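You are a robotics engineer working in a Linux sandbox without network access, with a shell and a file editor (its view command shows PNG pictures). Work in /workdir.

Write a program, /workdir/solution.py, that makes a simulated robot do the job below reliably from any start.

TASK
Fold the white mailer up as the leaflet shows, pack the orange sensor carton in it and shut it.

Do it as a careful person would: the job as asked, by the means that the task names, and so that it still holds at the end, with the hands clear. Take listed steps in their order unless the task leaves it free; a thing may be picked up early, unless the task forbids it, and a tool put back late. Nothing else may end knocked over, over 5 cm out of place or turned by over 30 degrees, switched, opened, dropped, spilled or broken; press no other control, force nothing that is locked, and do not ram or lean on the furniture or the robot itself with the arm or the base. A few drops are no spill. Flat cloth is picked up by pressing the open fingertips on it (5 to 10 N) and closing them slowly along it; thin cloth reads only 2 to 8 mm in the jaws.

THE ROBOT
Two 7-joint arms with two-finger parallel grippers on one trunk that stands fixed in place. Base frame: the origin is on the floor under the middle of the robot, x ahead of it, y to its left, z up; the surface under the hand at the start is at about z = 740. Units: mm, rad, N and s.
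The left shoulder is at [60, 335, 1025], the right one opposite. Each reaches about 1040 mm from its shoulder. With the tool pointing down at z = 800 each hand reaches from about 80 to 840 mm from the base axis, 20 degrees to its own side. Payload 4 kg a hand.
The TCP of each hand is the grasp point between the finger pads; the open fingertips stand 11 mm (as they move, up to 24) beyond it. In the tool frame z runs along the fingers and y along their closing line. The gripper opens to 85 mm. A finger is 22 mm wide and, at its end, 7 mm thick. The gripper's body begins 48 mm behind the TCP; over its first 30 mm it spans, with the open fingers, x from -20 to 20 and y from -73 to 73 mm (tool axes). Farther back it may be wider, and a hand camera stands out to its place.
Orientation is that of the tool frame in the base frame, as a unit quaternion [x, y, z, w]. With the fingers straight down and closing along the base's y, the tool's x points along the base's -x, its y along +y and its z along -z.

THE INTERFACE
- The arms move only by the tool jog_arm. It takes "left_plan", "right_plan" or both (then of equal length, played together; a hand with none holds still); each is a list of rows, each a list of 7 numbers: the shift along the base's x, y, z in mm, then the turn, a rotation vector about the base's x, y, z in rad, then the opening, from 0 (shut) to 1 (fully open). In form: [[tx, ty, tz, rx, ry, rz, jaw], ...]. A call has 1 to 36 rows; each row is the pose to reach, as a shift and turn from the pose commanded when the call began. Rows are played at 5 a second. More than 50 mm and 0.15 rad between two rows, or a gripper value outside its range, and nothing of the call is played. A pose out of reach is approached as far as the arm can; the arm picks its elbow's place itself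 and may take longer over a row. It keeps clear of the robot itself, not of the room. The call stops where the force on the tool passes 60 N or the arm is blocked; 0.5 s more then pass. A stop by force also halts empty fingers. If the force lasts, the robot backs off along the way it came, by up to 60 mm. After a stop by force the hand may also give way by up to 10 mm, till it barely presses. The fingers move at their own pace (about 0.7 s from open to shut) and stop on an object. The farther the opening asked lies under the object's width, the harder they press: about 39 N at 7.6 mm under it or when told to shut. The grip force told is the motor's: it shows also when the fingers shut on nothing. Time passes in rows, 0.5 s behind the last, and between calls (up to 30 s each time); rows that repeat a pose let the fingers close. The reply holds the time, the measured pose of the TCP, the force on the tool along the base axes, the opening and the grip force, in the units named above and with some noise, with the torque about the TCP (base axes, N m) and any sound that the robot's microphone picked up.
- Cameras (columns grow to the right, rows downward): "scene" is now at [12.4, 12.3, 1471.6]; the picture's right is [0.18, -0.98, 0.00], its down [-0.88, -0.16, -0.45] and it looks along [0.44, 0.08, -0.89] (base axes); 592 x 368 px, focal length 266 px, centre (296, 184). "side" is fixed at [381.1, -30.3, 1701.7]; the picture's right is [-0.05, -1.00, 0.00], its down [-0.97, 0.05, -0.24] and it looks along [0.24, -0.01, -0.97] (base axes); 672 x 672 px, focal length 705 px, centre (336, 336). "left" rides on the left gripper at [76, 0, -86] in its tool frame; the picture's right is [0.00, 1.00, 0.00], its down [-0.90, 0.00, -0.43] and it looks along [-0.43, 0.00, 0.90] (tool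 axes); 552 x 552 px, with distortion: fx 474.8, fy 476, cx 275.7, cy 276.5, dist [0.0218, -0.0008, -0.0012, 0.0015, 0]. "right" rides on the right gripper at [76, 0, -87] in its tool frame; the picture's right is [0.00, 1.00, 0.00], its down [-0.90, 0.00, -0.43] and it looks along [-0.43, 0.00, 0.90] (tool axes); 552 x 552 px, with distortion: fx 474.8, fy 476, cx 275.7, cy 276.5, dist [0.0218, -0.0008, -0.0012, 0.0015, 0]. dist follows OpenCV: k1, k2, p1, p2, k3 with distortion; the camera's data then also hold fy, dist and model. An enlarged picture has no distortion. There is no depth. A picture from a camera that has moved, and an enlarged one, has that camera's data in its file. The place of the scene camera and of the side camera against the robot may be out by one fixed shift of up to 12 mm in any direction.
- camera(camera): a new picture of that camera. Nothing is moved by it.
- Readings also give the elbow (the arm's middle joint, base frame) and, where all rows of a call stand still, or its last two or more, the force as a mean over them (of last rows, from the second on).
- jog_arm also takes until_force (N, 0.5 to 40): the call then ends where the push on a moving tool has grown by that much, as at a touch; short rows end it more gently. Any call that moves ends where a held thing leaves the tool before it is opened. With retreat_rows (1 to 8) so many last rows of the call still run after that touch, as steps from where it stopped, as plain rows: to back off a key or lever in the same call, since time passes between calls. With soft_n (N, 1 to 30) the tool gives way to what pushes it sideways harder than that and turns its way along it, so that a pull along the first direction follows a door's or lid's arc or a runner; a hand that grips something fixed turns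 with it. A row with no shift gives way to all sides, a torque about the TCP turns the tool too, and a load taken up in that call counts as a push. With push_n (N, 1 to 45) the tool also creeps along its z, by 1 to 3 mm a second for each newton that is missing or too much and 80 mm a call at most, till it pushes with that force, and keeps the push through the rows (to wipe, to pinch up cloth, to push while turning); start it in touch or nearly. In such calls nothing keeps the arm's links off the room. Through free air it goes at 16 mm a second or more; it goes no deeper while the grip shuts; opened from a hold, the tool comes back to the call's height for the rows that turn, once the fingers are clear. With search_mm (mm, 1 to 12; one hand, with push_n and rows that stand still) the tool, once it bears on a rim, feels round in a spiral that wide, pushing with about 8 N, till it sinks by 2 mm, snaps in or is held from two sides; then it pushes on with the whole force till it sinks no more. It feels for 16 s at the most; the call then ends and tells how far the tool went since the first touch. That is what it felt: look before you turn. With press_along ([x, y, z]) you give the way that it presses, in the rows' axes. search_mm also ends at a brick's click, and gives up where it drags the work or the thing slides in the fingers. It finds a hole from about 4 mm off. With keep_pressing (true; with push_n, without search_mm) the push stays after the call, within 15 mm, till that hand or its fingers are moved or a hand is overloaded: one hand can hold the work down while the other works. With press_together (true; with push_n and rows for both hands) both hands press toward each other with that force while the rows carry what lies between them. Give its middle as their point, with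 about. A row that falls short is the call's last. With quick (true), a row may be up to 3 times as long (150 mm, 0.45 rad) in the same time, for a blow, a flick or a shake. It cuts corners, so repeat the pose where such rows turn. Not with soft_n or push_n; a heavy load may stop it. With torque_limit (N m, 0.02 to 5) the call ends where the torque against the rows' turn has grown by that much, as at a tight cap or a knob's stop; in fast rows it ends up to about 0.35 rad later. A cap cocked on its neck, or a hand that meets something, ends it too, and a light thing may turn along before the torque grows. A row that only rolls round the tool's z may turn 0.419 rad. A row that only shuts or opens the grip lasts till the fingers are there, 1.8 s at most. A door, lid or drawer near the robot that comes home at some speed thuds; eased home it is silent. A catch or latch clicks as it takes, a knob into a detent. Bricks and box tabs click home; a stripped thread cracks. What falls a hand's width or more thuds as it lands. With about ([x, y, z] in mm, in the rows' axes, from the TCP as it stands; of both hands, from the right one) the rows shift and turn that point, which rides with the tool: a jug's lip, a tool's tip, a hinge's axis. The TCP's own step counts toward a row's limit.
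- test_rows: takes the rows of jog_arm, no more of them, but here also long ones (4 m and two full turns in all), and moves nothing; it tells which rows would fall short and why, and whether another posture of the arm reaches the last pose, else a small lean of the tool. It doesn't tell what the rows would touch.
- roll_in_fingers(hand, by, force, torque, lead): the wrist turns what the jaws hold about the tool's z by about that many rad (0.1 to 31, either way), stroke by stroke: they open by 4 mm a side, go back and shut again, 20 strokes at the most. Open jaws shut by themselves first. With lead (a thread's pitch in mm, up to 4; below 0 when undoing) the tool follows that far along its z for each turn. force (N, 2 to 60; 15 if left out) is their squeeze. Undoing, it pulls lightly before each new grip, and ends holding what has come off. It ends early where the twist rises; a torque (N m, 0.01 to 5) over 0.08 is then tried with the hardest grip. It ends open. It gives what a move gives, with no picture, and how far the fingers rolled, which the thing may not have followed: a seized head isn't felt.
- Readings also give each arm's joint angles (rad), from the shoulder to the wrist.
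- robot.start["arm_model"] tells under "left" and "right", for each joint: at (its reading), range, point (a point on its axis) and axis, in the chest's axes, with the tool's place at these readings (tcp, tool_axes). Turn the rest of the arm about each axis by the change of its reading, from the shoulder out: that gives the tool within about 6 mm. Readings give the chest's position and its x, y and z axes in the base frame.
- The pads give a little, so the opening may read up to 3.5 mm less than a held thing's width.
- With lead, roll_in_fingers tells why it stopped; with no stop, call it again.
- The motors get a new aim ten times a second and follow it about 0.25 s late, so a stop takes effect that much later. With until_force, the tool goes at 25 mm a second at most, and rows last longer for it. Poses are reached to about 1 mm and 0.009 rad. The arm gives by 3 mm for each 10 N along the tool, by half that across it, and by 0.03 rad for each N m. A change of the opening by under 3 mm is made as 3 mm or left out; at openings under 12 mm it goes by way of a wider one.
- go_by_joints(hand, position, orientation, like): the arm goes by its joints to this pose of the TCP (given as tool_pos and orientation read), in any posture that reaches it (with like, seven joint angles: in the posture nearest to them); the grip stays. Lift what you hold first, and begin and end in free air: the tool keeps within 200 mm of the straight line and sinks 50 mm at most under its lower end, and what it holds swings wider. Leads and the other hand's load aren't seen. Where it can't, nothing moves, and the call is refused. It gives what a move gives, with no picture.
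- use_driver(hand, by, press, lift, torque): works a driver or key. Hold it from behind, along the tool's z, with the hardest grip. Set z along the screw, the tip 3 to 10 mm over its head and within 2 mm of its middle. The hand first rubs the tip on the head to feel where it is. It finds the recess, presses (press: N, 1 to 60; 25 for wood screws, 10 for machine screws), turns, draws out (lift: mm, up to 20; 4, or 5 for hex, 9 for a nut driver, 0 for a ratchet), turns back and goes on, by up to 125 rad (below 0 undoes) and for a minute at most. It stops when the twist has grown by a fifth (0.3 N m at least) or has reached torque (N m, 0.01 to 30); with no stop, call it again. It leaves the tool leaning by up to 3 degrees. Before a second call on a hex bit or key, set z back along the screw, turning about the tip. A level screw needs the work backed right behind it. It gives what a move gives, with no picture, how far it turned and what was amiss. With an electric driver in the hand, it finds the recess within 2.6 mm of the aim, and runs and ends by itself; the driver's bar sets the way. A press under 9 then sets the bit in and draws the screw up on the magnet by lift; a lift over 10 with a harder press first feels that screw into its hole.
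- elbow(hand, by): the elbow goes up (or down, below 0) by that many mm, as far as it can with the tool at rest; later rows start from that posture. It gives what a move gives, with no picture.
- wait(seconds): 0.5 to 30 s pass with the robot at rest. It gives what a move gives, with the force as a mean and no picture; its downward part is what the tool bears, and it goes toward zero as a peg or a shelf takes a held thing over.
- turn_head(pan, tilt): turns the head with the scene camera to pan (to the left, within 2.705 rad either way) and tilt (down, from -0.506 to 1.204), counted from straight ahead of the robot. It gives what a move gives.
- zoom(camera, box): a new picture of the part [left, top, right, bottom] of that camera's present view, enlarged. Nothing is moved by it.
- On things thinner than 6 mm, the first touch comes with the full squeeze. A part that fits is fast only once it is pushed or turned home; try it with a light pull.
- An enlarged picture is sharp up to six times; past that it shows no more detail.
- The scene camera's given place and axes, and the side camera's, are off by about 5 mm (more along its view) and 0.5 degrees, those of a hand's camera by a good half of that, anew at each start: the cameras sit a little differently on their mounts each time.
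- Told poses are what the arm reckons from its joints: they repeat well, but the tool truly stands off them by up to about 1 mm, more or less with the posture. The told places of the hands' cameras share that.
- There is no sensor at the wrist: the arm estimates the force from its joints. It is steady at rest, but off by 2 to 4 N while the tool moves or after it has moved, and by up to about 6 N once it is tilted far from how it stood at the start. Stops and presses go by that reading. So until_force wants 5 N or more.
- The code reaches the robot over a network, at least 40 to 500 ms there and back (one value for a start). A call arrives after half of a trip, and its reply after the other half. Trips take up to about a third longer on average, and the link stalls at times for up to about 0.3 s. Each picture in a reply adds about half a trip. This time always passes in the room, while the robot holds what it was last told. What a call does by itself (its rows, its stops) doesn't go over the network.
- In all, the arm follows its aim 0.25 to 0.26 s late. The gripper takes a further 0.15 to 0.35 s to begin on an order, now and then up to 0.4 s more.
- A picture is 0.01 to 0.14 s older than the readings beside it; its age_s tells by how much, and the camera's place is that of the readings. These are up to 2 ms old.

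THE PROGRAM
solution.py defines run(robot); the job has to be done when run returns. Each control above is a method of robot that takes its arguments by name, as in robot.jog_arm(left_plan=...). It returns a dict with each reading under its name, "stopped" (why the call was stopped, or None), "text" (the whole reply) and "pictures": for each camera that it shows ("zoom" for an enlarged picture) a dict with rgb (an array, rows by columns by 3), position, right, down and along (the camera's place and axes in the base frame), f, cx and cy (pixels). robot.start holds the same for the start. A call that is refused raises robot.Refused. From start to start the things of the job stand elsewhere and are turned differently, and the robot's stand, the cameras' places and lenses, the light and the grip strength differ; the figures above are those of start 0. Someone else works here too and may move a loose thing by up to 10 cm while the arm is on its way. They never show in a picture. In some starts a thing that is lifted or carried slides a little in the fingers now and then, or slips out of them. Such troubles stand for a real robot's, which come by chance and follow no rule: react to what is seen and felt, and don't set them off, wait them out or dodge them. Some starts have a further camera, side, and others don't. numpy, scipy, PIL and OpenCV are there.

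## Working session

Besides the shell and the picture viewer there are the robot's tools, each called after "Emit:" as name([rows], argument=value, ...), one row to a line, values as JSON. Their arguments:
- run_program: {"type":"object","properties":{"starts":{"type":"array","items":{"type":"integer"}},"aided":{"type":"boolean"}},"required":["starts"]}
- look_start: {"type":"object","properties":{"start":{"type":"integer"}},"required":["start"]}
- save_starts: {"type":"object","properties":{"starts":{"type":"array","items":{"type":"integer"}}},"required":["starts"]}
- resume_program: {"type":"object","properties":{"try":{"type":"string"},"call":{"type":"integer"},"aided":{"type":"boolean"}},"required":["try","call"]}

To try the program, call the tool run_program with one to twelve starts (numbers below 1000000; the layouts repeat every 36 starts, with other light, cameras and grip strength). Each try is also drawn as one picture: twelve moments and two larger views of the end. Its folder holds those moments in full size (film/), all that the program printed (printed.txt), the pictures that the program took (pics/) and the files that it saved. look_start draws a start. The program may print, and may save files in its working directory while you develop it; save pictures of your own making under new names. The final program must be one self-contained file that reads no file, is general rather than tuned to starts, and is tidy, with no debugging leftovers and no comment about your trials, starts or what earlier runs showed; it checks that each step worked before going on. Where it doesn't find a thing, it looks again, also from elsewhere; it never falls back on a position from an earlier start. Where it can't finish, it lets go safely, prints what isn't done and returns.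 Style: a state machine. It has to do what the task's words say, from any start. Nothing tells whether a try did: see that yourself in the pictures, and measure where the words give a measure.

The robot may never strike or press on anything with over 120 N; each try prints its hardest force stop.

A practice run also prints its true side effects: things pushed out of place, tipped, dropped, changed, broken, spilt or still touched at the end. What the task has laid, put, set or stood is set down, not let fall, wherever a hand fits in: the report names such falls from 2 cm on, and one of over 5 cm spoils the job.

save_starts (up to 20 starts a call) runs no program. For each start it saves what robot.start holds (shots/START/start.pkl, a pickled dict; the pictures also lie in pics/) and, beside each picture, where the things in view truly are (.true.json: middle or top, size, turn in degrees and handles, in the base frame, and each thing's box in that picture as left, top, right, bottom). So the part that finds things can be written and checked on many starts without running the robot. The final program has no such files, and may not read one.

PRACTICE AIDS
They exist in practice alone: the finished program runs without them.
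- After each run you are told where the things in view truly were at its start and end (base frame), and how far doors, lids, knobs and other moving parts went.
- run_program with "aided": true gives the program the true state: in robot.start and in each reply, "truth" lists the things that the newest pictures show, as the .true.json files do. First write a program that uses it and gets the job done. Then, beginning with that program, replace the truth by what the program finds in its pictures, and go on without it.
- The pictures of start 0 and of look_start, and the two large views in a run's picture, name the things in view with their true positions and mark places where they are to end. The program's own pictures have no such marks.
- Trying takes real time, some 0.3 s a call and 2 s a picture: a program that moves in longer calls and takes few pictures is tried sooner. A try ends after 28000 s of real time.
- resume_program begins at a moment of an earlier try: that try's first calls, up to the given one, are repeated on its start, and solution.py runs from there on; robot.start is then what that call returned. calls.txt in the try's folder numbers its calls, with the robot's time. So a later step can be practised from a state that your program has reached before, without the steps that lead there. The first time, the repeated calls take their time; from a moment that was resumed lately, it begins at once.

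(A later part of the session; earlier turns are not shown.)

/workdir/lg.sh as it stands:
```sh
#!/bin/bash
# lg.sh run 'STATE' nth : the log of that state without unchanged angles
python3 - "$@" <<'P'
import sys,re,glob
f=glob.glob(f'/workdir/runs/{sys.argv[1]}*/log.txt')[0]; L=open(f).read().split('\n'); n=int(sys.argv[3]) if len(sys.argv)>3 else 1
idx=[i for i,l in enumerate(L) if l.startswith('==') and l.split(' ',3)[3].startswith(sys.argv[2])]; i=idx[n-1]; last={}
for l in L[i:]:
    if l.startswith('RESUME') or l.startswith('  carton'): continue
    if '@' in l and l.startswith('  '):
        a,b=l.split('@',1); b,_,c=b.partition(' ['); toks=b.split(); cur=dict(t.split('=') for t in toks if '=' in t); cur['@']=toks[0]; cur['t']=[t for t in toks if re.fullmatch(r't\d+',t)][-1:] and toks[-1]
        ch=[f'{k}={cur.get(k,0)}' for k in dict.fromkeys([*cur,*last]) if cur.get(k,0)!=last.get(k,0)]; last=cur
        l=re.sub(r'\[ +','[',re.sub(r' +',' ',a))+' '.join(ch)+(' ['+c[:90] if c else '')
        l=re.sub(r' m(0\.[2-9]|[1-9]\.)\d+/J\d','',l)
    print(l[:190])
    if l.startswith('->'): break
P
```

```bash
cd /workdir && cat src/a_base.py src/b_model.py src/c_arm.py
```

```text
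"""Folds the white mailer, packs the orange sensor carton in it and shuts it.

Lengths are in mm, hinge angles and leans in degrees, headings in rad.
The mailer's frame has its origin under the middle of its floor, x along its length and y toward the lid.
A side is -1 (left) or +1 (right); it names a hand, and the side of the mailer where that hand works.
"""
import re
from collections import Counter, namedtuple
from contextlib import suppress
from enum import Enum

import cv2
import numpy as np
from numpy import degrees as deg, radians as rad
from scipy.spatial.transform import Rotation

TABLE_Z = 740.0
CARD = 3.0
CARTON = np.array([100.0, 42.0, 28.0])
FULL_OPENING = 85.3
PINCH = CARD  # the opening of fingers that are told to shut on the card
LEFT, RIGHT = -1, 1
SIDES = (LEFT, RIGHT)
HAND = {LEFT: "left", RIGHT: "right"}
EX, EY, EZ = np.eye(3)


class Setback(Exception):
    """A step did not go as meant; the scene has to be looked at again."""


class OutOfReach(Setback):
    """An arm fell short of a pose."""


# ---------------------------------------------------------------- geometry

def vec(*values):
    return np.array(values, float)


def unit(v):
    v = np.asarray(v, float)
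    return v / np.linalg.norm(v, axis=-1, keepdims=True)


def sind(angle):
    return np.sin(rad(angle))


def cosd(angle):
    return np.cos(rad(angle))


def wrap(angle):
    return (angle + np.pi) % (2 * np.pi) - np.pi


def rot(vector):
    return cv2.Rodrigues(np.asarray(vector, float))[0]


def rotvec(matrix):
    return Rotation.from_matrix(matrix).as_rotvec()


def heading(angle):
    return vec(np.cos(angle), np.sin(angle), 0)


def axes(z, x):
    """Tool axes with the fingers along z and the camera on the side of x."""
    z = unit(z)
    x = unit(x - z * (x @ z))
    return np.stack([x, np.cross(z, x), z], 1)


def tip_length(opening):
    """How far the fingertips stand beyond the TCP at this opening."""
    return np.sqrt(57.5 ** 2 - (37 - (FULL_OPENING - opening) / 2) ** 2) - 33


Pose = namedtuple("Pose", "at axes jaw")


class Frame:
    """A place and heading on the table."""

    def __init__(self, x, y, yaw):
        self.place = vec(x, y, yaw)
        self.origin = vec(x, y, TABLE_Z)
        self.yaw = yaw
        self.turn = rot(EZ * yaw)

    def to_base(self, points):
        return np.asarray(points, float) @ self.turn.T + self.origin

    def from_base(self, points):
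        return (points - self.origin) @ self.turn

    def tool(self, tip, along, camera, opening=0, pad=None, jaw=None):
        """The pose that has the fingertips' middle at tip, or the inner edge of the fingertip that lies toward pad.

        jaw is the opening to ask for, where that is not the one that the fingers will have.
        """
        local = axes(along, camera)
        across = 0 if pad is None else np.sign(local[:, 1] @ pad) * opening / 2
        at = self.to_base(np.asarray(tip, float) - local @ vec(0, across, tip_length(opening)))
        if jaw is None:
            jaw = 0 if opening == PINCH else opening
        return Pose(at, self.turn @ local, jaw)

    def offset(self, other):
        """How far the mailer's rim moves from this frame to the other, at the most."""
        return np.linalg.norm(self.origin - other.origin) + 150 * abs(wrap(self.yaw - other.yaw))


# ---------------------------------------------------------------- the mailer

Panel = namedtuple("Panel", "parent hinge axis outline")


def cut_blank():
    """The panels of the flat blank, each after the one that it hangs on."""
    panels = {}

    def add(name, parent, hinge, axis, outline):
        outline = np.array(outline, float)
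        if cv2.contourArea(outline.astype(np.float32), True) < 0:
            outline = outline[::-1]
        panels[name] = Panel(parent, vec(*hinge, CARD / 2), vec(*axis, 0), outline)

    def rect(x0, x1, y0, y1):
        return [(x0, y0), (x1, y0), (x1, y1), (x0, y1)]

    def arc(x, y, radius, start, end):
        return [(x + radius * cosd(a), y + radius * sind(a)) for a in np.linspace(start, end, 6)]

    add("floor", None, (0, 0), (1, 0), rect(-88.3, 88.3, -51.5, 51.5))
    add("front", "floor", (0, -51.5), (-1, 0),
        [(85.8, -106.7), (85.8, -51.5), (-85.8, -51.5), (-85.8, -106.7)] + arc(0, -106.7, 11, 180, 0))
    add("back", "floor", (0, 51.5), (1, 0), rect(-85.8, 85.8, 51.5, 106.5))
    add("lid", "back", (0, 106.5), (1, 0), rect(-77.7, 77.7, 106.5, 206.1))
    add("tuck", "lid", (0, 206.1), (1, 0),
        [(-72.3, 206.1), (72.3, 206.1)] + arc(50.3, 233, 22, 0, 90) + arc(-50.3, 233, 22, 90, 180))
    ear = np.array([(85.8, 54.7), (129.5, 54.7), (132.6, 58), (132.6, 88.7), (108, 103), (85.8, 104.7)])
    inner = [(150.1, -49), (203.8, -46), (203.8, -9), (206.8, -8), (206.8, 8), (203.8, 9), (203.8, 46), (150.1, 49)]
    wing = [(77.7, 109.5), (85, 110.5), (100, 120), (112, 135), (123.3, 151.5), (123.3, 183.5), (77.7, 199.5)]
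    for s in SIDES:
        for name, parent, x, outline in (
                ("front ear", "front", 85, ear * (1, -1)),
                ("back ear", "back", 85, ear),
                ("outer", "floor", 88.3, rect(88.3, 143.2, -53, 53)),
                ("ridge", ("outer", s), 143.2, rect(143.2, 150.1, -50, 50)),
                ("inner", ("ridge", s), 150.1, inner),
                ("wing", "lid", 77, wing)):
            add((name, s), parent, (s * x, 0), (0, -s), np.array(outline) * (s, 1))
    return panels


PANELS = cut_blank()
HINGES = list(PANELS)[1:]
BEND_RANGES = {"front": (0, 120), "back": (0, 120), "lid": (-16, 92), "tuck": (-20, 112), "front ear": (-40, 128),
               "back ear": (-40, 128), "outer": (0, 92), "inner": (0, 184), "wing": (-4, 128)}
CHART_ORIGIN, CHART_SCALE = vec(-215, -115), 2


def chart_panels():
    """A picture of the flat blank that holds each panel's number, and -1 beside it."""
    chart = np.full((380 * CHART_SCALE, 430 * CHART_SCALE), -1, np.int16)
    for number, panel in enumerate(PANELS.values()):
        corners = ((panel.outline - CHART_ORIGIN) * CHART_SCALE - 0.5) * 16
        cv2.fillPoly(chart, [np.int32(corners)], number, shift=4)
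    return chart


CHART = chart_panels()


def panel_at(flat):
    cell = np.clip((flat[..., :2] - CHART_ORIGIN) * CHART_SCALE, 0, vec(*CHART.shape[::-1]) - 1).astype(int)
    return CHART[cell[..., 1], cell[..., 0]]


def sample_rims(step=6.0):
    """Points along all outlines: their panel's number, place, outward direction, and whether the card is cut there."""
    rims = []
    for number, panel in enumerate(PANELS.values()):
        for a, b in zip(panel.outline, np.roll(panel.outline, -1, 0)):
            count = int(round(np.linalg.norm(b - a) / step))
            along = unit(b - a)
            rims += [(number, *(a + (b - a) * (i + 0.5) / count), 0, along[1], -along[0], 0) for i in range(count)]
    rims = np.array(rims)
    places, outward = rims[:, 1:4], rims[:, 4:]
    return rims[:, 0].astype(int), places, outward, panel_at(places + outward) < 0


RIM_PANEL, RIM_PLACE, RIM_OUTWARD, RIM_CUT = sample_rims()
SHEET = vec(*[(x, y, CARD / 2) for x in range(-203, 204, 14) for y in range(-102, 255, 14)])
SHEET = np.r_[SHEET[panel_at(SHEET) >= 0], RIM_PLACE[::2] - RIM_OUTWARD[::2]]


class Mailer:
    """Where the mailer lies and how far each of its hinges is bent."""

    def __init__(self, frame, bends=None):
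        self.frame = frame
        self.bends = {name: 0.0 for name in PANELS} | (bends or {})
        placed = {None: (frame.turn, frame.origin)}
        for name, panel in PANELS.items():
            turn, shift = placed[panel.parent]
            bend = rot(panel.axis * rad(self.bends[name]))
            placed[name] = (turn @ bend, shift + turn @ (panel.hinge - bend @ panel.hinge))
        self.turns = np.array([placed[name][0] for name in PANELS])
        self.shifts = np.array([placed[name][1] for name in PANELS])

    def __getitem__(self, name):
        return self.bends[name]

    def bent(self, bends):
        return Mailer(self.frame, self.bends | bends)

    def moved(self, frame):
        return Mailer(frame, self.bends)

    def place(self, panel, flat):
        """Where points of the flat blank are now; panel holds their panels' numbers."""
        return np.einsum("...ij,...j->...i", self.turns[panel], flat) + self.shifts[panel]

    def cloud(self):
        """Points all over the card."""
        return self.place(panel_at(SHEET), SHEET)

    def faces(self):
        """The outlines of both faces of every panel."""
        return [self.place(number, np.c_[panel.outline, np.full(len(panel.outline), z)])
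                for number, panel in enumerate(PANELS.values()) for z in (0, CARD)]

    def first_hit(self, eye, rays):
        """For each ray, the multiple of it at which it meets the mailer, or infinity."""
        start = np.einsum("pij,pi->pj", self.turns, eye - self.shifts)[:, None]
        along = np.einsum("pij,ni->pnj", self.turns, rays)
        hits = []
        for z in (0, CARD):
            reach = (z - start[..., 2]) / (along[..., 2] + 1e-9)
            on_panel = panel_at(start + along * reach[..., None]) == np.arange(len(PANELS))[:, None]
            hits.append(np.where(on_panel, reach, np.inf).min(0))
        return np.minimum(*hits)




def roll(mailer, side):
    """How far a side's inner wall is turned against its outer wall."""
    return mailer["ridge", side] + mailer["inner", side]
# ---------------------------------------------------------------- the arms

FINGER_BALLS, TIP_BALLS = [7, 8, 9, 12, 13, 14], [7, 12]


def hand_balls(pose):
    """Balls (x, y, z, radius) that cover a hand with its camera and wrist."""
    half, tip = pose.jaw / 2, tip_length(pose.jaw)
    balls = [(0, 0, -85, 42), (0, 0, -125, 44), (0, 0, -165, 46), (0, 0, -205, 50),
             (81, 0, -100, 33), (55, 0, -100, 26), (-40, 0, -102, 30)]
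    for s in SIDES:
        balls += [(0, s * (half + 4), tip - 8, 12), (0, s * (half + 6), tip - 26, 14),
                  (0, s * (half * 0.8 + 22), tip - 48, 18), (0, s * 50, -58, 26), (60, s * 24, -155, 31)]
    balls = np.array(balls, float)
    return np.c_[balls[:, :3] @ pose.axes.T + pose.at, balls[:, 3]]


def ball_gap(a, b):
    return (np.linalg.norm(a[:, None, :3] - b[:, :3], axis=2) - a[:, None, 3] - b[:, 3]).min(initial=np.inf)


def fingertips(pose):
    return pose.at + vec(*[(0, s * (pose.jaw / 2 + 4), tip_length(pose.jaw)) for s in SIDES]) @ pose.axes.T


def over_table(balls):
    return (balls[:, 2] - balls[:, 3]).min() - TABLE_Z


class Arm:
    """The kinematics of one arm."""

    def __init__(self, model, chest, chest_axes):
        self.zero = np.array(model["at"])
        self.limits = np.array(model["range"])
        self.points = np.array(model["point"]) @ chest_axes + chest
        self.joint_axes = unit(model["axis"]) @ chest_axes
        self.tcp = np.array(model["tcp"]) @ chest_axes + chest
        tool_axes = np.array(model["tool_axes"]) @ chest_axes
        self.tool_axes = axes(tool_axes[2], tool_axes[0])
        self.span = np.linalg.norm(np.diff(self.points[1::2], axis=0), axis=1).sum()
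        self.hand_length = np.linalg.norm(self.tcp - self.points[5])

    def forward(self, joints):
        """The tool's place and axes, and a point and the axis of each joint."""
        turn, shift = np.eye(3), np.zeros(3)
        points, joint_axes = np.empty((2, 7, 3))
        for i, angle in enumerate(joints - self.zero):
            points[i], joint_axes[i] = turn @ self.points[i] + shift, turn @ self.joint_axes[i]
            turn = turn @ rot(self.joint_axes[i] * angle)
            shift = points[i] - turn @ self.points[i]
        return turn @ self.tcp + shift, turn @ self.tool_axes, points, joint_axes

    def follow(self, pose, joints):
        """The joints that the arm comes to from these for the pose, or None."""
        if self.slack(pose) < 0:
            return None
        low, high = self.limits.T
        for i in range(40):
            at, tool_axes, points, joint_axes = self.forward(joints)
            error = np.r_[(pose.at - at) / 300, cv2.Rodrigues(pose.axes @ tool_axes.T)[0].ravel()]
            if np.abs(error).max() < 1e-3 and i > 8:
                break
            jacobian = np.r_[np.cross(joint_axes, at - points).T / 300, joint_axes.T]
            inverse = jacobian.T @ np.linalg.inv(jacobian @ jacobian.T + 1e-3 * np.eye(6))
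            off_limits = -0.3 * ((2 * joints - low - high) / (high - low)) ** 7
            step = inverse @ error + (np.eye(7) - inverse @ jacobian) @ off_limits
            joints = np.clip(joints + step * min(1, 0.4 / (np.abs(step).max() + 1e-9)), low, high)
        return joints if np.abs(error).max() < 5e-3 else None

    def reach(self, pose, joints):
        """Like follow, but the wrist may roll the other way round."""
        found = [self.follow(pose, np.r_[joints[:6], roll]) for roll in (joints[6], 0, -1.8, 1.8)]
        return min((q for q in found if q is not None), default=None,
                   key=lambda q: 0.3 * np.abs(q - joints)[:6].sum() - 5 * min(self.margin(q), 0.4))

    def slack(self, pose):
        """How far the wrist is from being too near to the shoulder, or too far from it."""
        distance = np.linalg.norm(pose.at - pose.axes[:, 2] * self.hand_length - self.points[1])
        return min(distance - 0.35 * self.span, self.span - 3 - distance)

    def margin(self, joints):
        return np.minimum(joints - self.limits[:, 0], self.limits[:, 1] - joints).min()

    def balls(self, joints, pose):
        """Balls that cover the arm and its hand."""
        points = self.forward(joints)[2]
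        links = np.r_[np.linspace(points[1], points[3], 12), np.linspace(points[3], points[5], 10)]
        return np.r_[np.c_[links, np.full(len(links), 58)], hand_balls(pose)]


def between(a, b, share):
    return Pose(a.at + (b.at - a.at) * share, rot(rotvec(b.axes @ a.axes.T) * share) @ a.axes, b.jaw)


def raised(pose, by):
    return pose._replace(at=pose.at + EZ * by)


def rest_pose(side):
    return Pose(vec(420, -side * 400, TABLE_Z + 300), axes(-EZ, EX), 30)


class Body:
    """The robot's two hands, moved along ways of poses in the base frame."""

    def __init__(self, robot):
        self.robot, self.reading, self.clicks = robot, robot.start, 0
        chest = np.array(robot.start["chest position"]), np.array(robot.start["chest axes"])
        self.arms = {s: Arm(robot.start["arm_model"][HAND[s]], *chest) for s in SIDES}
        self.aim = {s: self.pose(s) for s in SIDES}

    def call(self, control, **arguments):
        try:
            reply = getattr(self.robot, control)(**arguments)
        except self.robot.Refused as refusal:
            raise Setback(f"{control} was refused: {refusal}")
        if "left_tool_pos" in reply:
            self.reading = reply
        self.clicks += "click" in reply["text"]
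        return reply

    def read(self, side, name):
        return np.array(self.reading[f"{HAND[side]}_{name}"], float)

    def pose(self, side):
        return Pose(self.read(side, "tool_pos"), Rotation.from_quat(self.read(side, "orientation")).as_matrix(),
                    self.width(side))

    def width(self, side):
        return float(self.read(side, "gripper_width"))

    def holds(self, side):
        return self.width(side) > self.aim[side].jaw + 1.5

    def joints(self, side):
        return self.read(side, "joint angles")

    def balls(self, side):
        return self.arms[side].balls(self.joints(side), self.pose(side))

    def settle(self, side):
        """Takes the hand's measured pose as the one that it was last told."""
        self.aim[side] = self.pose(side)._replace(jaw=self.aim[side].jaw)

    def wait(self, seconds):
        self.call("wait", seconds=seconds)

    def go(self, side, way, step=30, **options):
        return self.go_both({side: way}, step, **options)

    def go_both(self, ways, step=30, turn=0.12, **options):
        """Moves the hands through their poses in step; returns whether they got to the end without a touch."""
        rows = self.cut_into_rows(ways, step, turn)
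        while rows:
            batch = []
            for row in rows[:36]:
                if any(np.linalg.norm(rotvec(row[s].axes @ self.aim[s].axes.T)) > 2.9 for s in ways):
                    break
                batch.append(row)
            plans = {HAND[s] + "_plan": [self.plan_row(s, row[s]) for row in batch] for s in ways}
            reply = self.call("jog_arm", **plans, **options)
            if reply["stopped"]:
                rows = rows[self.note_stop(batch, reply["stopped"]):]
                if "as much as was asked" in reply["stopped"]:
                    return False
                if "left the tool" not in reply["stopped"]:
                    raise Setback(reply["stopped"].split(";")[0])
            else:
                self.aim.update(batch[-1])
                rows = rows[len(batch):]
                if "short by" in reply["text"]:
                    for side in ways:
                        self.settle(side)
                    raise OutOfReach("a pose was out of reach")
        return True

    def cut_into_rows(self, ways, step, turn):
        rows, last = [], {s: self.aim[s] for s in ways}
        for i in range(max(map(len, ways.values()))):
            goal = {s: way[min(i, len(way) - 1)] for s, way in ways.items()}
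            count = max(max(np.linalg.norm(goal[s].at - last[s].at) / step,
                            np.linalg.norm(rotvec(goal[s].axes @ last[s].axes.T)) / turn) for s in ways)
            count = max(1, int(np.ceil(count - 1e-6)))
            rows += [{s: between(last[s], goal[s], (k + 1) / count) for s in ways} for k in range(count)]
            last = goal
        return rows

    def plan_row(self, side, pose):
        aim = self.aim[side]
        return np.r_[pose.at - aim.at, rotvec(pose.axes @ aim.axes.T), np.clip(pose.jaw / FULL_OPENING, 0, 1)].tolist()

    def note_stop(self, batch, reason):
        """A stop leaves both hands aiming at where they are; returns how many rows were played in full."""
        row = re.search(r"row (\d+)", reason)
        played = min(int(row.group(1)) if row else len(batch), len(batch)) - 1
        self.aim.update(batch[played])
        for side in SIDES:
            self.settle(side)
        return played

    def bear_down(self, side, force):
        """The hand presses down, and keeps doing so until it is moved again."""
        self.go(side, [self.aim[side]] * 3, push_n=force, keep_pressing=True, press_along=[0, 0, -1])
        self.settle(side)

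    def route(self, side, goal, room, low):
        """A way to the goal that leaves the hand some room; a low one goes round things rather than over them."""
        arm, start, joints = self.arms[side], self.aim[side], self.joints(side)
        end = arm.reach(goal, joints)
        if end is None:
            raise OutOfReach("a pose is out of reach")
        shares = np.arange(1, 9) / 8
        turns = [arm.forward(joints + (end - joints) * share)[1] for share in shares[:-1]] + [goal.axes]
        wanted = min(25, room(hand_balls(start)), room(hand_balls(goal))) - 3
        top, best = max(start.at[2], goal.at[2]), (-np.inf, None)
        across = unit(np.cross(EZ, goal.at - start.at) + 1e-6)
        detours = [(start, goal)]
        if low:
            detours += [[pose._replace(at=pose.at + across * s * shift) for pose in (start, goal)]
                        for shift in range(30, 181, 30) for s in SIDES]
        detours += [[raised(pose, top + rise - pose.at[2]) for pose in (start, goal)] for rise in (0, 50, 100, 160)]
        for a, b in detours:
            way = [Pose(a.at + (b.at - a.at) * share, turn, goal.jaw) for share, turn in zip(shares, turns)]
            way = [a] * (a is not start) + way + [goal] * (b is not goal)
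            checks = [between(p, q, share) for p, q in zip([start] + way, way) for share in (0.33, 0.67, 1)]
            least = min(room(hand_balls(pose)) if arm.slack(pose) > 0 else -999 for pose in checks)
            if least >= wanted:
                return way
            best = max(best, (least, way), key=lambda entry: entry[0])
        return best[1]

    def travel(self, goals, room, low=False):
        """Takes hands through free air to their goals; room tells how far a hand's balls are from things."""
        ways = {}
        for side, goal in goals.items():
            self.settle(side)
            other = self.balls(-side)
            ways[side] = self.route(side, goal, lambda balls: min(room(balls), ball_gap(balls, other)), low)
        self.go_both(ways, step=48, turn=0.145)
        for side in goals:
            self.settle(side)
```

```bash
cd /workdir && for f in data/log_057_*; do echo "== $f"; grep -n "SETBACK\|FAILED" $f | cut -c1-150; done; ./lg.sh 057_start138 "SHUT" 1
```

```text
== data/log_057_109.txt
== data/log_057_110.txt
403:SETBACK the fingers don't have the carton
== data/log_057_118.txt
== data/log_057_119.txt
== data/log_057_126.txt
== data/log_057_131.txt
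== data/log_057_132.txt
380:  mailer FAILED [0.67, 0.67, 0.68, 0.67, 0.65, 0.66, 0.66, 0.67, 0.64, 0.63, 0.66, 0.66]
381:SETBACK the mailer is not to be made out
442:  mailer FAILED [0.6, 0.59, 0.61, 0.6, 0.6, 0.62, 0.59, 0.59, 0.62, 0.56, 0.61, 0.63]
443:SETBACK the mailer is not to be made out
== data/log_057_134.txt
== data/log_057_137.txt
== data/log_057_138.txt
393:SETBACK the fingers don't have the carton
487:SETBACK the lid did not go all the way down
== data/log_057_139.txt
== data/log_057_140.txt
== 394 1015 SHUT
 395 1025 L(2 0 4|66.0) R(2 0 2|29.9) l[-94 -6 127] fr=90 ba=90 tu=52 Lfe=89 Lbe=89 Lo=90 Lr=92 Li=87 Lw=104 Rfe=89 Rbe=89 Ro=90 Rr=92 Ri=87 Rw=103 @=441,-44,-88.0 t=t0
  glance err 0.3,-0.2,-0.1 {} share 0.83 views 1 cpu 0.1
 397 1028 L(0 -2 4|66.0) R(2 0 2|29.9) l[-96 -4 58] 
 398 1030 L(-2 1 20|67.5) R(2 0 2|29.9) l[-94 -4 54] Lfe=90 Lbe=90 Lw=103
  glance err 0.4,-0.2,-0.0 {} share 0.84 views 1 cpu 0.1
 400 1036 L(-2 2 25|68.4) R(1 -0 0|62.0) r[1 93 221] 
 401 1038 L(-2 2 25|68.4) R(1 0 2|62.0) r[-1 92 180] 
 402 1040 L(-2 1 25|68.4) R(-1 1 0|62.0) r[-1 60 171] li=4 tu=54 @=441,-45,-88.0
 403 1041 L(-2 1 25|68.4) R(1 0 1|62.5) r[-1 50 164] li=7 tu=66
 404 1043 L(-2 1 25|68.4) R(1 -0 2|62.5) r[-1 36 152] ba=91 li=13 tu=81
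 405 1045 L(-2 1 24|68.4) R(1 -2 4|62.7) r[-1 17 133] li=26 tu=93 @=442,-45,-88.0
 406 1047 L(-2 1 24|68.4) R(-2 -2 4|63.1) r[-1 2 108] li=42 tu=106
 407 1049 L(-2 1 24|68.4) R(-4 -2 5|63.1) r[-1 -3 91] ba=90 li=54 tu=115
 408 1050 L(-2 1 24|68.4) R(-4 -1 5|63.1) r[-1 -5 78] li=58 tu=116
 409 1052 L(-2 1 24|68.4) R(-3 -2 12|64.0) r[-1 -5 72] li=60
 410 1054 L(-2 1 24|68.4) R(0 -2 8|64.0) r[-1 -7 72] ba=91 li=58 tu=115
 411 1056 L(-2 1 24|68.4) R(-1 -2 8|71.5) r[-1 -12 71] fr=91 li=62 tu=99
 412 1058 L(-1 1 24|68.4) R(4 -2 7|70.4) r[-1 -16 65] li=74 tu=88
 413 1060 L(-2 1 24|68.4) R(1 -0 7|71.3) r[-1 -19 59] li=84 tu=64
 414 1061 L(-2 1 24|68.4) R(3 -1 10|71.5) r[-1 -18 58] li=85 tu=61
 415 1068 L(-2 1 24|68.4) R(3 -1 9|71.5) tu=59
 416 1071 L(2 1 23|68.9) R(2 -0 2|0.0) r[-1 -30 69] li=82 tu=67 Lbe=91 @=446,-45,-87.0 ['stopped in row 12 (right hand): the held thing left the tool; the commanded pose is now t
 417 1073 L(2 1 23|68.9) R(2 0 2|0.0) r[0 -30 67] li=83
 418 1075 L(2 2 25|69.3) R(-2 -4 18|0.0) r[0 -30 61] li=86 tu=41
 419 1082 L(2 2 25|69.3) R(-2 -4 17|0.0) li=87 tu=37 Rfe=90 Rr=91
 420 1083 L(1 2 24|68.4) R(4 -2 1|0.0) r[0 -30 66] li=83 tu=54 Rfe=89
 421 1085 L(1 2 24|68.4) R(1 1 0|0.0) r[0 -30 220] li=53 Ri=88
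SETBACK the lid did not go all the way down
== 421 1085 WITHDRAW
 422 1087 L(0 -1 2|66.0) R(1 0 1|0.0) l[-112 -5 94] Lfe=89 Lbe=89 ['stopped in row 4 (left hand): the held thing left the tool; the commanded pose is now the
 423 1088 L(1 -1 3|66.0) R(1 0 1|0.0) l[-126 -2 142] 
 424 1092 L(-0 0 1|29.9) R(1 -1 -0|29.9) l[-445 -6 277] r[355 -33 276] 
== 424 1092 INSPECT
  mailer err 0.8,-0.7,0.3 {tu:(92,54)} share 0.86,0.61 views 1 cpu 2.1
->  SHUT @445,-46,-86.7 fr=91 ba=91 li=53 tu=92 Lfe=90 Lbe=90 Lo=90 Lr=92 Li=87 Lw=102 Rfe=90 Rbe=90 Ro=90 Rr=92 Ri=87 Rw=102 packed
```

```bash
cd /workdir && ./lg.sh 057_start138 "SHUT" 2; ./lg.sh 057_start137 "SHUT" 1;  ./lg.sh 057_start138 "PACK" 1; ./lg.sh 057_start138 "PACK" 2
```

```text
== 425 1092 SHUT
 426 1100 L(0 1 2|66.0) R(1 -0 -1|29.9) l[-95 -4 126] fr=91 ba=91 li=53 tu=54 Lfe=89 Lbe=89 Lo=90 Lr=92 Li=87 Lw=103 Rfe=89 Rbe=89 Ro=90 Rr=91 Ri=88 Rw=103 @=446,-45,-87.0 t=t0
  glance err 0.9,-0.7,0.3 {tu:(92,54)} share 0.89 views 1 cpu 0.1
 428 1102 L(0 -1 4|66.0) R(1 -0 -1|29.9) l[-95 -5 58] 
 429 1104 L(-2 0 22|67.1) R(1 -0 -1|29.9) l[-94 -5 54] Lfe=90 Lbe=90
  glance err 0.9,-0.6,0.3 {tu:(92,54)} share 0.91 views 1 cpu 0.1
 431 1109 L(-2 0 25|68.0) R(2 0 -1|62.0) r[0 -12 220] 
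 432 1111 L(-2 0 25|68.0) R(0 0 0|62.0) r[0 -13 133] 
 433 1113 L(-2 0 25|68.0) R(3 -1 2|62.0) r[0 -21 112] 
 434 1114 L(-2 0 25|68.0) R(1 -1 1|62.0) r[0 -21 100] li=56 tu=64
 435 1116 L(-2 0 25|68.0) R(0 -1 2|62.5) r[0 -20 88] ba=90 li=60 tu=78
 436 1117 L(-2 0 25|68.0) R(-2 0 2|62.5) r[0 -15 83] li=62 tu=91
 437 1119 L(-2 0 25|68.0) R(-4 -0 2|62.7) r[0 -10 80] ba=89 li=63 tu=102
 438 1120 L(-2 -0 25|68.0) R(-4 -2 2|62.7) r[0 -6 78] ba=88 li=64 tu=113 @=447,-45,-87.0
 439 1122 L(-2 -0 25|68.0) R(-4 -3 2|63.1) r[0 -4 79] tu=116 @=447,-45,-86.0
 440 1123 L(-2 -0 25|67.5) R(-3 -2 5|63.1) r[0 -6 69] li=71 tu=112
 441 1125 L(-2 -0 25|68.0) R(3 -2 3|63.6) r[0 -9 69] ba=90 li=69 tu=111
 442 1126 L(-2 -0 25|68.0) R(5 -2 5|64.0) r[0 -11 68] ba=91 li=68 tu=109
 443 1128 L(-2 -0 25|68.0) R(4 -2 3|70.8) r[0 -18 63] fr=90 li=80 tu=99
 444 1130 L(-2 -0 25|68.0) R(4 -2 5|71.3) r[0 -19 59] fr=89 li=86 tu=93
 445 1131 L(-2 -0 25|68.0) R(4 -0 5|71.3) r[0 -19 57] li=90 tu=90
 446 1138 L(-2 -0 24|68.0) R(4 -2 5|70.8) li=91 tu=88 @=447,-45,-87.0
 447 1142 L(-2 -0 25|68.0) R(3 0 -1|0.0) r[0 -30 66] @=447,-46,-87.0
 448 1144 L(-2 -0 24|68.0) R(2 -1 1|0.0) r[0 -30 54] 
 449 1150 L(-2 -1 25|68.0) R(3 -1 2|0.0) 
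 450 1152 L(-2 -1 25|68.0) R(2 -1 -0|0.0) r[0 -30 66] 
 451 1154 L(-2 -1 25|68.0) R(1 -1 -1|0.0) r[0 -31 220] 
== 451 1154 WITHDRAW
 452 1156 L(-0 -0 4|64.9) R(1 -1 -1|0.0) l[-108 -5 91] Lfe=89 Lbe=89 ['stopped in row 4 (left hand): the held thing left the tool; the commanded pose is now the
 453 1157 L(1 -1 4|65.1) R(1 -1 -1|0.0) l[-125 -4 145] 
 454 1162 L(-0 -1 2|29.9) R(1 1 -0|29.9) l[-447 0 275] r[352 -46 276] 
== 454 1162 INSPECT
 455 1166 L(-1 -1 3|29.9) R(1 -0 0|85.1) r[169 -10 239] 
  mailer err -1.6,-0.4,0.3 {tu:(70,88)} hand share 0.87,0.80 views 1 cpu 2.2
->  SHUT @447,-44,-86.7 fr=90 ba=90 li=94 tu=70 Lfe=90 Lbe=90 Lo=90 Lr=92 Li=87 Lw=102 Rfe=90 Rbe=90 Ro=90 Rr=92 Ri=87 Rw=102 packed
== 379 925 SHUT
 380 935 L(0 0 0|66.0) R(-1 -1 -2|30.4) l[-96 -5 126] fr=90 ba=90 tu=51 Lfe=89 Lbe=89 Lo=90 Lr=94 Li=86 Lw=104 Rfe=89 Rbe=89 Ro=90 Rr=93 Ri=87 Rw=103 @=430,15,-87.0 t=t0
  glance err 0.9,0.3,-0.2 {} share 0.77 views 1 cpu 0.1
 382 937 L(-0 2 1|66.0) R(-1 -0 -2|30.4) l[-95 -5 58] 
 383 939 L(-2 1 22|68.0) R(-1 -1 -2|30.4) l[-94 -4 54] Lfe=90 Lbe=90 Lw=103
  glance err 1.2,0.1,-0.2 {} share 0.80 views 1 cpu 0.1
 385 943 L(-2 2 24|68.0) R(-2 1 -3|62.4) r[0 92 219] 
 386 944 L(-2 2 24|68.0) R(-2 -0 -1|62.4) r[0 92 181] 
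 387 947 L(-2 2 24|68.0) R(-1 1 -2|62.4) r[1 60 173] li=4
 388 948 L(-2 2 24|68.0) R(-2 1 1|62.4) r[0 49 164] li=7 tu=64
 389 950 L(-2 2 24|68.0) R(-2 1 1|62.4) r[0 37 153] ba=91 li=12 tu=78
 390 951 L(-2 2 24|68.0) R(-3 1 3|62.8) r[0 17 134] li=26 tu=93
 391 953 L(-2 2 24|68.0) R(-5 -2 3|63.2) r[0 2 109] li=43 tu=107
 392 955 L(-2 1 23|68.0) R(-5 1 2|63.2) r[0 -2 91] ba=89 li=55 tu=116
 393 956 L(-2 1 23|68.0) R(-6 -0 1|63.2) r[0 -6 79] li=64
 394 958 L(-2 2 24|68.4) R(-6 -2 5|63.6) r[0 -7 70] li=66 tu=115 Rr=92 @=431,15,-87.0
 395 959 L(-2 2 24|68.4) R(-2 -0 1|63.6) r[0 -9 70] ba=91 li=65 tu=114
 396 960 L(-2 2 24|68.4) R(1 2 6|64.0) r[0 -10 69] tu=112
 397 962 L(-2 2 24|68.4) R(3 2 4|70.4) r[0 -16 65] li=73 tu=102
 398 963 L(-2 1 24|68.4) R(2 0 4|70.8) r[0 -18 60] li=82 tu=96
 399 964 L(-2 2 24|68.4) R(3 -1 3|70.8) r[0 -18 58] fr=89 li=88 tu=92
 400 971 L(-2 2 24|68.4) R(3 -1 3|70.4) 
 401 974 L(-2 2 24|68.4) R(-1 0 -2|0.0) r[1 -30 67] 
 402 976 L(-2 1 24|68.4) R(-2 1 -0|0.0) r[0 -30 54] li=91 tu=88
 403 983 L(-2 1 24|68.4) R(-2 1 -1|0.0) @=431,14,-87.0
 404 985 L(-2 1 24|68.4) R(-2 1 -2|0.0) r[0 -30 66] 
 405 987 L(-2 1 23|68.4) R(-1 1 -2|0.0) r[1 -30 220] 
== 405 987 WITHDRAW
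 406 989 L(0 0 -1|66.0) R(-1 0 -2|0.0) l[-109 -5 90] Lfe=89 Lbe=89 ['stopped in row 4 (left hand): the held thing left the tool; the commanded pose is now the
 407 990 L(-0 0 -0|66.0) R(-1 1 -2|0.0) l[-125 -4 144] 
 408 995 L(-1 1 1|30.0) R(-1 0 -2|30.0) l[-386 9 276] r[412 -31 277] 
== 408 995 INSPECT
 409 999 L(-0 1 -0|30.0) R(-1 1 -2|85.2) r[170 -8 238] 
  mailer err -1.7,-0.2,-0.2 {tu:(67,88)} hand share 0.66,0.71,0.65 views 1 cpu 4.0
->  SHUT @431,16,-87.2 fr=91 ba=90 li=95 tu=67 Lfe=90 Lbe=90 Lo=90 Lr=92 Li=87 Lw=102 Rfe=90 Rbe=90 Ro=90 Rr=92 Ri=87 Rw=103 packed
== 334 853 PACK
 335 860 L(1 -1 0|29.9) R(0 -1 0|30.8) r[51 -51 110] fr=90 ba=89 li=6 tu=-4 Lfe=89 Lbe=90 Lo=90 Lr=92 Li=87 Rfe=89 Rbe=89 Ro=90 Rr=92 Ri=87 @=442,-42,-90.0 t=t0
  glance err -0.2,-0.8,0.0 {} share 0.93 views 1 cpu 0.1
 337 865 L(1 -1 0|29.9) R(2 -2 1|3.3) r[51 -51 46] 
 338 867 L(1 -1 0|29.9) R(-0 -7 23|3.3) r[51 -51 46] 
  glance err -0.4,-0.8,-0.0 {} share 0.90 views 1 cpu 0.1
 340 872 L(1 -1 3|70.0) R(-0 -6 21|3.3) l[-160 233 90] @=442,-41,-90.0
  CARTON [675.7 116.2] 146 42.0 q 0.93 [675.0, 118.0, 754.0] 146.0
 342 875 L(-2 -0 10|71.3) R(1 -5 22|3.3) l[-157 235 27] 
 343 877 L(-1 -1 17|39.2) R(-0 -6 21|3.3) l[-153 236 27] 
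SETBACK the fingers don't have the carton
== 343 877 WITHDRAW
 344 879 L(-0 0 2|37.2) R(-0 -6 21|3.3) l[-159 235 112] 
 345 883 L(-0 0 2|37.2) R(0 -1 1|27.9) r[95 -51 121] 
 346 887 L(1 -0 1|29.9) R(1 0 -1|30.8) l[-442 -22 276] r[358 -21 277] 
== 346 887 INSPECT
  mailer err 0.4,-0.7,0.1 {} share 0.90 views 1 cpu 0.1
  CARTON [682.4  74.5] 148 42.0 q 0.91 [683.0, 74.0, 754.0] 148.0
->  PACK @441,-41,-89.9 fr=90 ba=91 li=3 tu=-2 Lfe=90 Lbe=90 Lo=90 Lr=92 Li=87 Rfe=90 Rbe=90 Ro=90 Rr=92 Ri=87 
== 348 887 PACK
 349 893 L(1 1 1|29.9) R(1 -1 2|30.8) r[51 -53 108] fr=90 ba=89 li=6 tu=-4 Lfe=89 Lbe=90 Lo=90 Lr=92 Li=87 Rfe=89 Rbe=89 Ro=90 Rr=92 Ri=87 @=442,-41,-90.0 t=t0
  glance err 0.2,-0.8,0.0 {} share 0.94 views 1 cpu 0.1
 351 897 L(1 0 1|29.9) R(0 -2 2|3.3) r[51 -51 46] @=441,-41,-90.0
 352 899 L(1 0 1|29.9) R(-2 -5 21|3.3) r[51 -51 46] 
  glance err -0.3,-0.5,0.1 {} share 0.90 views 1 cpu 0.1
 354 904 L(0 -1 2|70.0) R(-1 -4 20|3.3) l[-115 242 92] ba=90 @=441,-40,-90.0
  CARTON [684.2  72.3] 148 42.0 q 0.93 [683.0, 74.0, 754.0] 148.0
 356 907 L(1 -0 1|70.0) R(-2 -3 20|3.3) l[-113 244 21] 
 357 910 L(1 0 1|42.0) R(-1 -3 22|3.3) l[-113 244 15] 
 358 911 L(2 0 2|42.0) R(-2 -3 22|3.3) l[-113 244 30] 
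 359 917 L(0 -1 1|42.0) R(-2 -3 21|3.3) l[-170 -45 30] Lbe=89
 360 920 L(1 0 2|42.0) R(-2 -3 20|3.3) l[-9 -46 86] 
 361 922 L(0 -1 1|42.0) R(-1 -3 19|3.3) l[-10 -1 82] ba=89 li=-3 tu=-11
 362 924 L(-1 1 3|42.0) R(-0 -3 22|3.3) l[-10 -2 24] ba=88 li=-8
 363 925 L(-1 0 4|42.0) R(-0 -3 22|3.3) l[-9 -1 18] li=-9 @=442,-40,-90.0
 364 928 L(-1 -0 2|50.4) R(-0 -3 22|3.3) l[-9 -1 77] ba=89 li=-4
 365 930 L(-0 -0 1|50.4) R(-0 -3 22|3.3) l[-9 -51 117] li=-2
== 365 930 WITHDRAW
 366 933 L(-0 -1 1|50.4) R(0 -1 -1|27.9) r[96 -51 122] @=441,-41,-90.0
 367 938 L(2 0 0|30.4) R(0 -2 -1|30.8) l[-441 -20 276] r[359 -21 277] 
== 367 938 INSPECT
  mailer err -0.3,0.1,0.2 {} share 0.83,0.83,0.82 views 1 cpu 2.7
  CARTON [440.1 -34.6] 90 42.0 q 0.86 [439.0, -34.0, 757.0] -90.0
->  PACK @441,-41,-89.8 fr=90 ba=91 li=-5 tu=-8 Lfe=90 Lbe=90 Lo=90 Lr=92 Li=87 Rfe=90 Rbe=90 Ro=90 Rr=92 Ri=87 packed
```

```bash
cd /workdir && cat src/f_stance.py
```

```text
# ---------------------------------------------------------------- hand poses at the mailer

# A stance is one way of putting a hand to a task: pose(frame, *key) gives its poses, keys those worth checking.
Stance = namedtuple("Stance", "side pose keys")
Flap = namedtuple("Flap", "hinge out length opening push")

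FLAPS = {"front": Flap(vec(28, -51.5, 0), -EY, 55.2, 0, 16),
         "tuck": Flap(vec(0, 206.1, 0), EY, 48.9, 0, 16),
         **{("inner", s): Flap(vec(s * 146.8, -3, 0), s * EX, 57, 32, 12) for s in SIDES}}
FINGER_HALF_WIDTH = 11


def inward(side, slope):
    """Fingers that point at the mailer from one side and down by this slope."""
    return vec(-side * cosd(slope), 0, -sind(slope))


def lifter(name, side, camera=1):
    """The side of the upright fingers against a flap's edge, at a radius and angle about its hinge."""
    flap = FLAPS[name]

    def pose(frame, radius, angle, rise=-0.5):
        reach = radius * cosd(angle) + FINGER_HALF_WIDTH
        return frame.tool(flap.hinge + flap.out * reach + EZ * (radius * sind(angle) + rise),
                          -EZ, camera * flap.out, flap.opening)

    return Stance(side, pose, [(flap.length + 5, 0, 70), (flap.length + 5, 0), (flap.length, 90)])


def pincher(name, side, camera, shift=np.zeros(3)):
    """Upright fingers astride a flap, their middle so far out from its hinge."""
    flap = FLAPS[name]

    def pose(frame, out, z, opening=PINCH):
        return frame.tool(flap.hinge + shift + flap.out * out + EZ * z, -EZ, camera * np.cross(EZ, flap.out), opening)

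    return Stance(side, pose, [(18, 85, 70), (18, 18, 70), (0, 20)])


def lid_swinger(side):
    """The pinched tuck flap, on its arc about the back wall's hinge."""
    def pose(frame, angle, opening=PINCH, depth=18, out=0):
        lean = np.clip(angle - 100, 0, 20)
        up = vec(0, -sind(lean), cosd(lean))
        radius = 154.6 + np.interp(angle, (0, 5, 30, 60), (0, 2, 2, 1))
        tip = vec(0, 51.5 + radius * cosd(angle) + out, 1.5 + radius * sind(angle)) + up * depth
        return frame.tool(tip, -up, side * EX, opening)

    return Stance(side, pose, [(0, 70, 85, 18), (0, 70, 18, 18), (30,), (60,), (100,), (130,), (155,)])


def wall_pusher(wall, side):
    """The side of the shut fingers against the outside of the front (-1) or back (+1) wall."""
    along = vec(0, -wall * sind(15), -cosd(15))

    def pose(frame, y, z):
        return frame.tool(vec(side * 28, wall * y, z) + axes(along, wall * EY)[:, 0] * FINGER_HALF_WIDTH,
                          along, wall * EY)

    return Stance(side, pose, [(125, 225 if wall > 0 else 90), (125, 35), (52, 45), (10, 17)])


def ear_folder(wall, side):
    """Level fingers from the side; y is where the pad of the finger nearer to the mailer's middle is."""
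    def pose(frame, x, y, opening=32, rise=0):
        return frame.tool((side * x, wall * y, 25 + rise), inward(side, 19), EZ, opening, pad=-wall * EY)

    return Stance(side, pose, [(150, 96, 12), (114, 96), (57, 48, 4)])


def wing_folder(side):
    """Level fingers from the side at the height of the upright lid; y is where the front finger's pad is."""
    def pose(frame, x, y, opening=32, jaw=None):
        return frame.tool((side * x, y, 117), inward(side, 19), -EZ, opening, pad=-EY, jaw=jaw)

    return Stance(side, pose, [(160, 75), (106, 75), (49, 48, 4)])


def leaning_holders(point, side):
    """Shut fingers on a point of the flat blank, leaning toward their own arm to leave room for the other hand."""
    def stance(swing, camera):
        def pose(frame, rise):
            wrist = heading(rad(swing - side * 90) - frame.yaw)
            return frame.tool(vec(*point, rise + 7 * cosd(50)), -wrist * cosd(50) - EZ * sind(50),
                              camera * side * np.cross(wrist, EZ))
        return Stance(side, pose, [(70,), (0,)])

    return [stance(swing, camera) for camera in (1, -1) for swing in (0, -35, 35)]


def flap_holder(side):
    """Open fingers on the flat side flap."""
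    def pose(frame, rise):
        return frame.tool((side * 170, 0, rise + 7 * cosd(60)), inward(side, 60), EZ, 74)

    return Stance(side, pose, [(70,), (0,)])


def floor_holder(side):
    """Shut fingers on the floor between the standing walls, leaning and coming in well clear of the lid."""
    def pose(frame, rise):
        return frame.tool((side * 22, -9 - 0.3 * rise, rise + 2), inward(side, 82) + EY * 0.21, -EY)

    return Stance(side, pose, [(90,), (0,)])


def wall_holder(side, x=55, slope=77):
    """Fingers astride the standing front wall, leaning toward their own arm."""
    def pose(frame, z, opening=PINCH):
        return frame.tool((side * x, -51.5, z), inward(side, slope), side * EX, opening)

    return Stance(side, pose, [(110, 30), (32,)])


def ridge_holder(side):
    """Open fingers on the ridge of a finished side wall."""
    def pose(frame, rise):
        return frame.tool((side * 95, -5, 56.5 + rise), inward(side, 68), side * EX, 66)

    return Stance(side, pose, [(70,), (0,)])


def ridge_presser(side):
    """The flat end of the shut fingers across a side wall's ridge."""
    def pose(frame, x, z):
        return frame.tool((side * x, -10, z), vec(0, 0.21, -1), side * EX)

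    return Stance(side, pose, [(185, 130), (78, 48)])


def wall_roller(side):
    """Upright fingers that take a side wall between them; x is where the inner finger's pad is."""
    def pose(frame, x, z, opening=62, jaw=None):
        return frame.tool((side * x, -12, z), -EZ, -EY, opening, pad=-side * EX, jaw=jaw)

    return Stance(side, pose, [(160, 125), (160, 62), (56, 26, 38)])


def on_tuck(lid, tuck, radius):
    """Where a fingertip is that touches the outside of the tuck flap, with the back wall upright."""
    return vec(0, 51.5 - 99.6 * sind(lid) - radius * sind(lid + tuck) + 5 * cosd(lid + tuck),
               53 + 99.6 * cosd(lid) + radius * cosd(lid + tuck) + 5 * sind(lid + tuck))


def tuck_bender(side):
    """The shut fingers' tips, upright."""
    def pose(frame, y, z):
        return frame.tool((0, y, z), -EZ, side * EX)

    return Stance(side, pose, [(90, 235), (15, 145)])


def lid_shutter(side):
    """Upright open fingers: the front one guides the tuck flap, the rear one presses the lid; y is the front pad's."""
    def pose(frame, y, z, opening=62):
        return frame.tool((0, y, z), -EZ, side * EX, opening, pad=-EY)

    return Stance(side, pose, [(60, 190), (-56, 53, 70)])


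def lift_stances(name):
    """The lifters and holders among which to choose for the front wall or the tuck flap."""
    point = {"front": (28, 24), "tuck": (0, 140)}[name]
    return ([lifter(name, side, camera) for camera in (1, -1) for side in SIDES],
            [stance for side in SIDES for stance in leaning_holders(point, side)])


def swing_stances():
    return [lid_swinger(side) for side in SIDES], [flap_holder(side) for side in SIDES]


def push_stances(wall):
    return [wall_pusher(wall, side) for side in SIDES], [flap_holder(side) for side in SIDES]


def side_stances(side):
    """What one hand has to reach once the front and back walls stand."""
    return [ear_folder(1, side), ear_folder(-1, side), wing_folder(side), lifter(("inner", side), side),
            floor_holder(side)]


def grasp_pose(carton, camera, rise, jaw=None):
    """Upright fingers across the carton, their tips half way down its sides."""
    tip = EZ * (carton.size[2] - 13 + rise)
    return carton.frame.tool(tip, -EZ, camera * EX, carton.size[1], jaw=jaw or carton.size[1] - 5)
```

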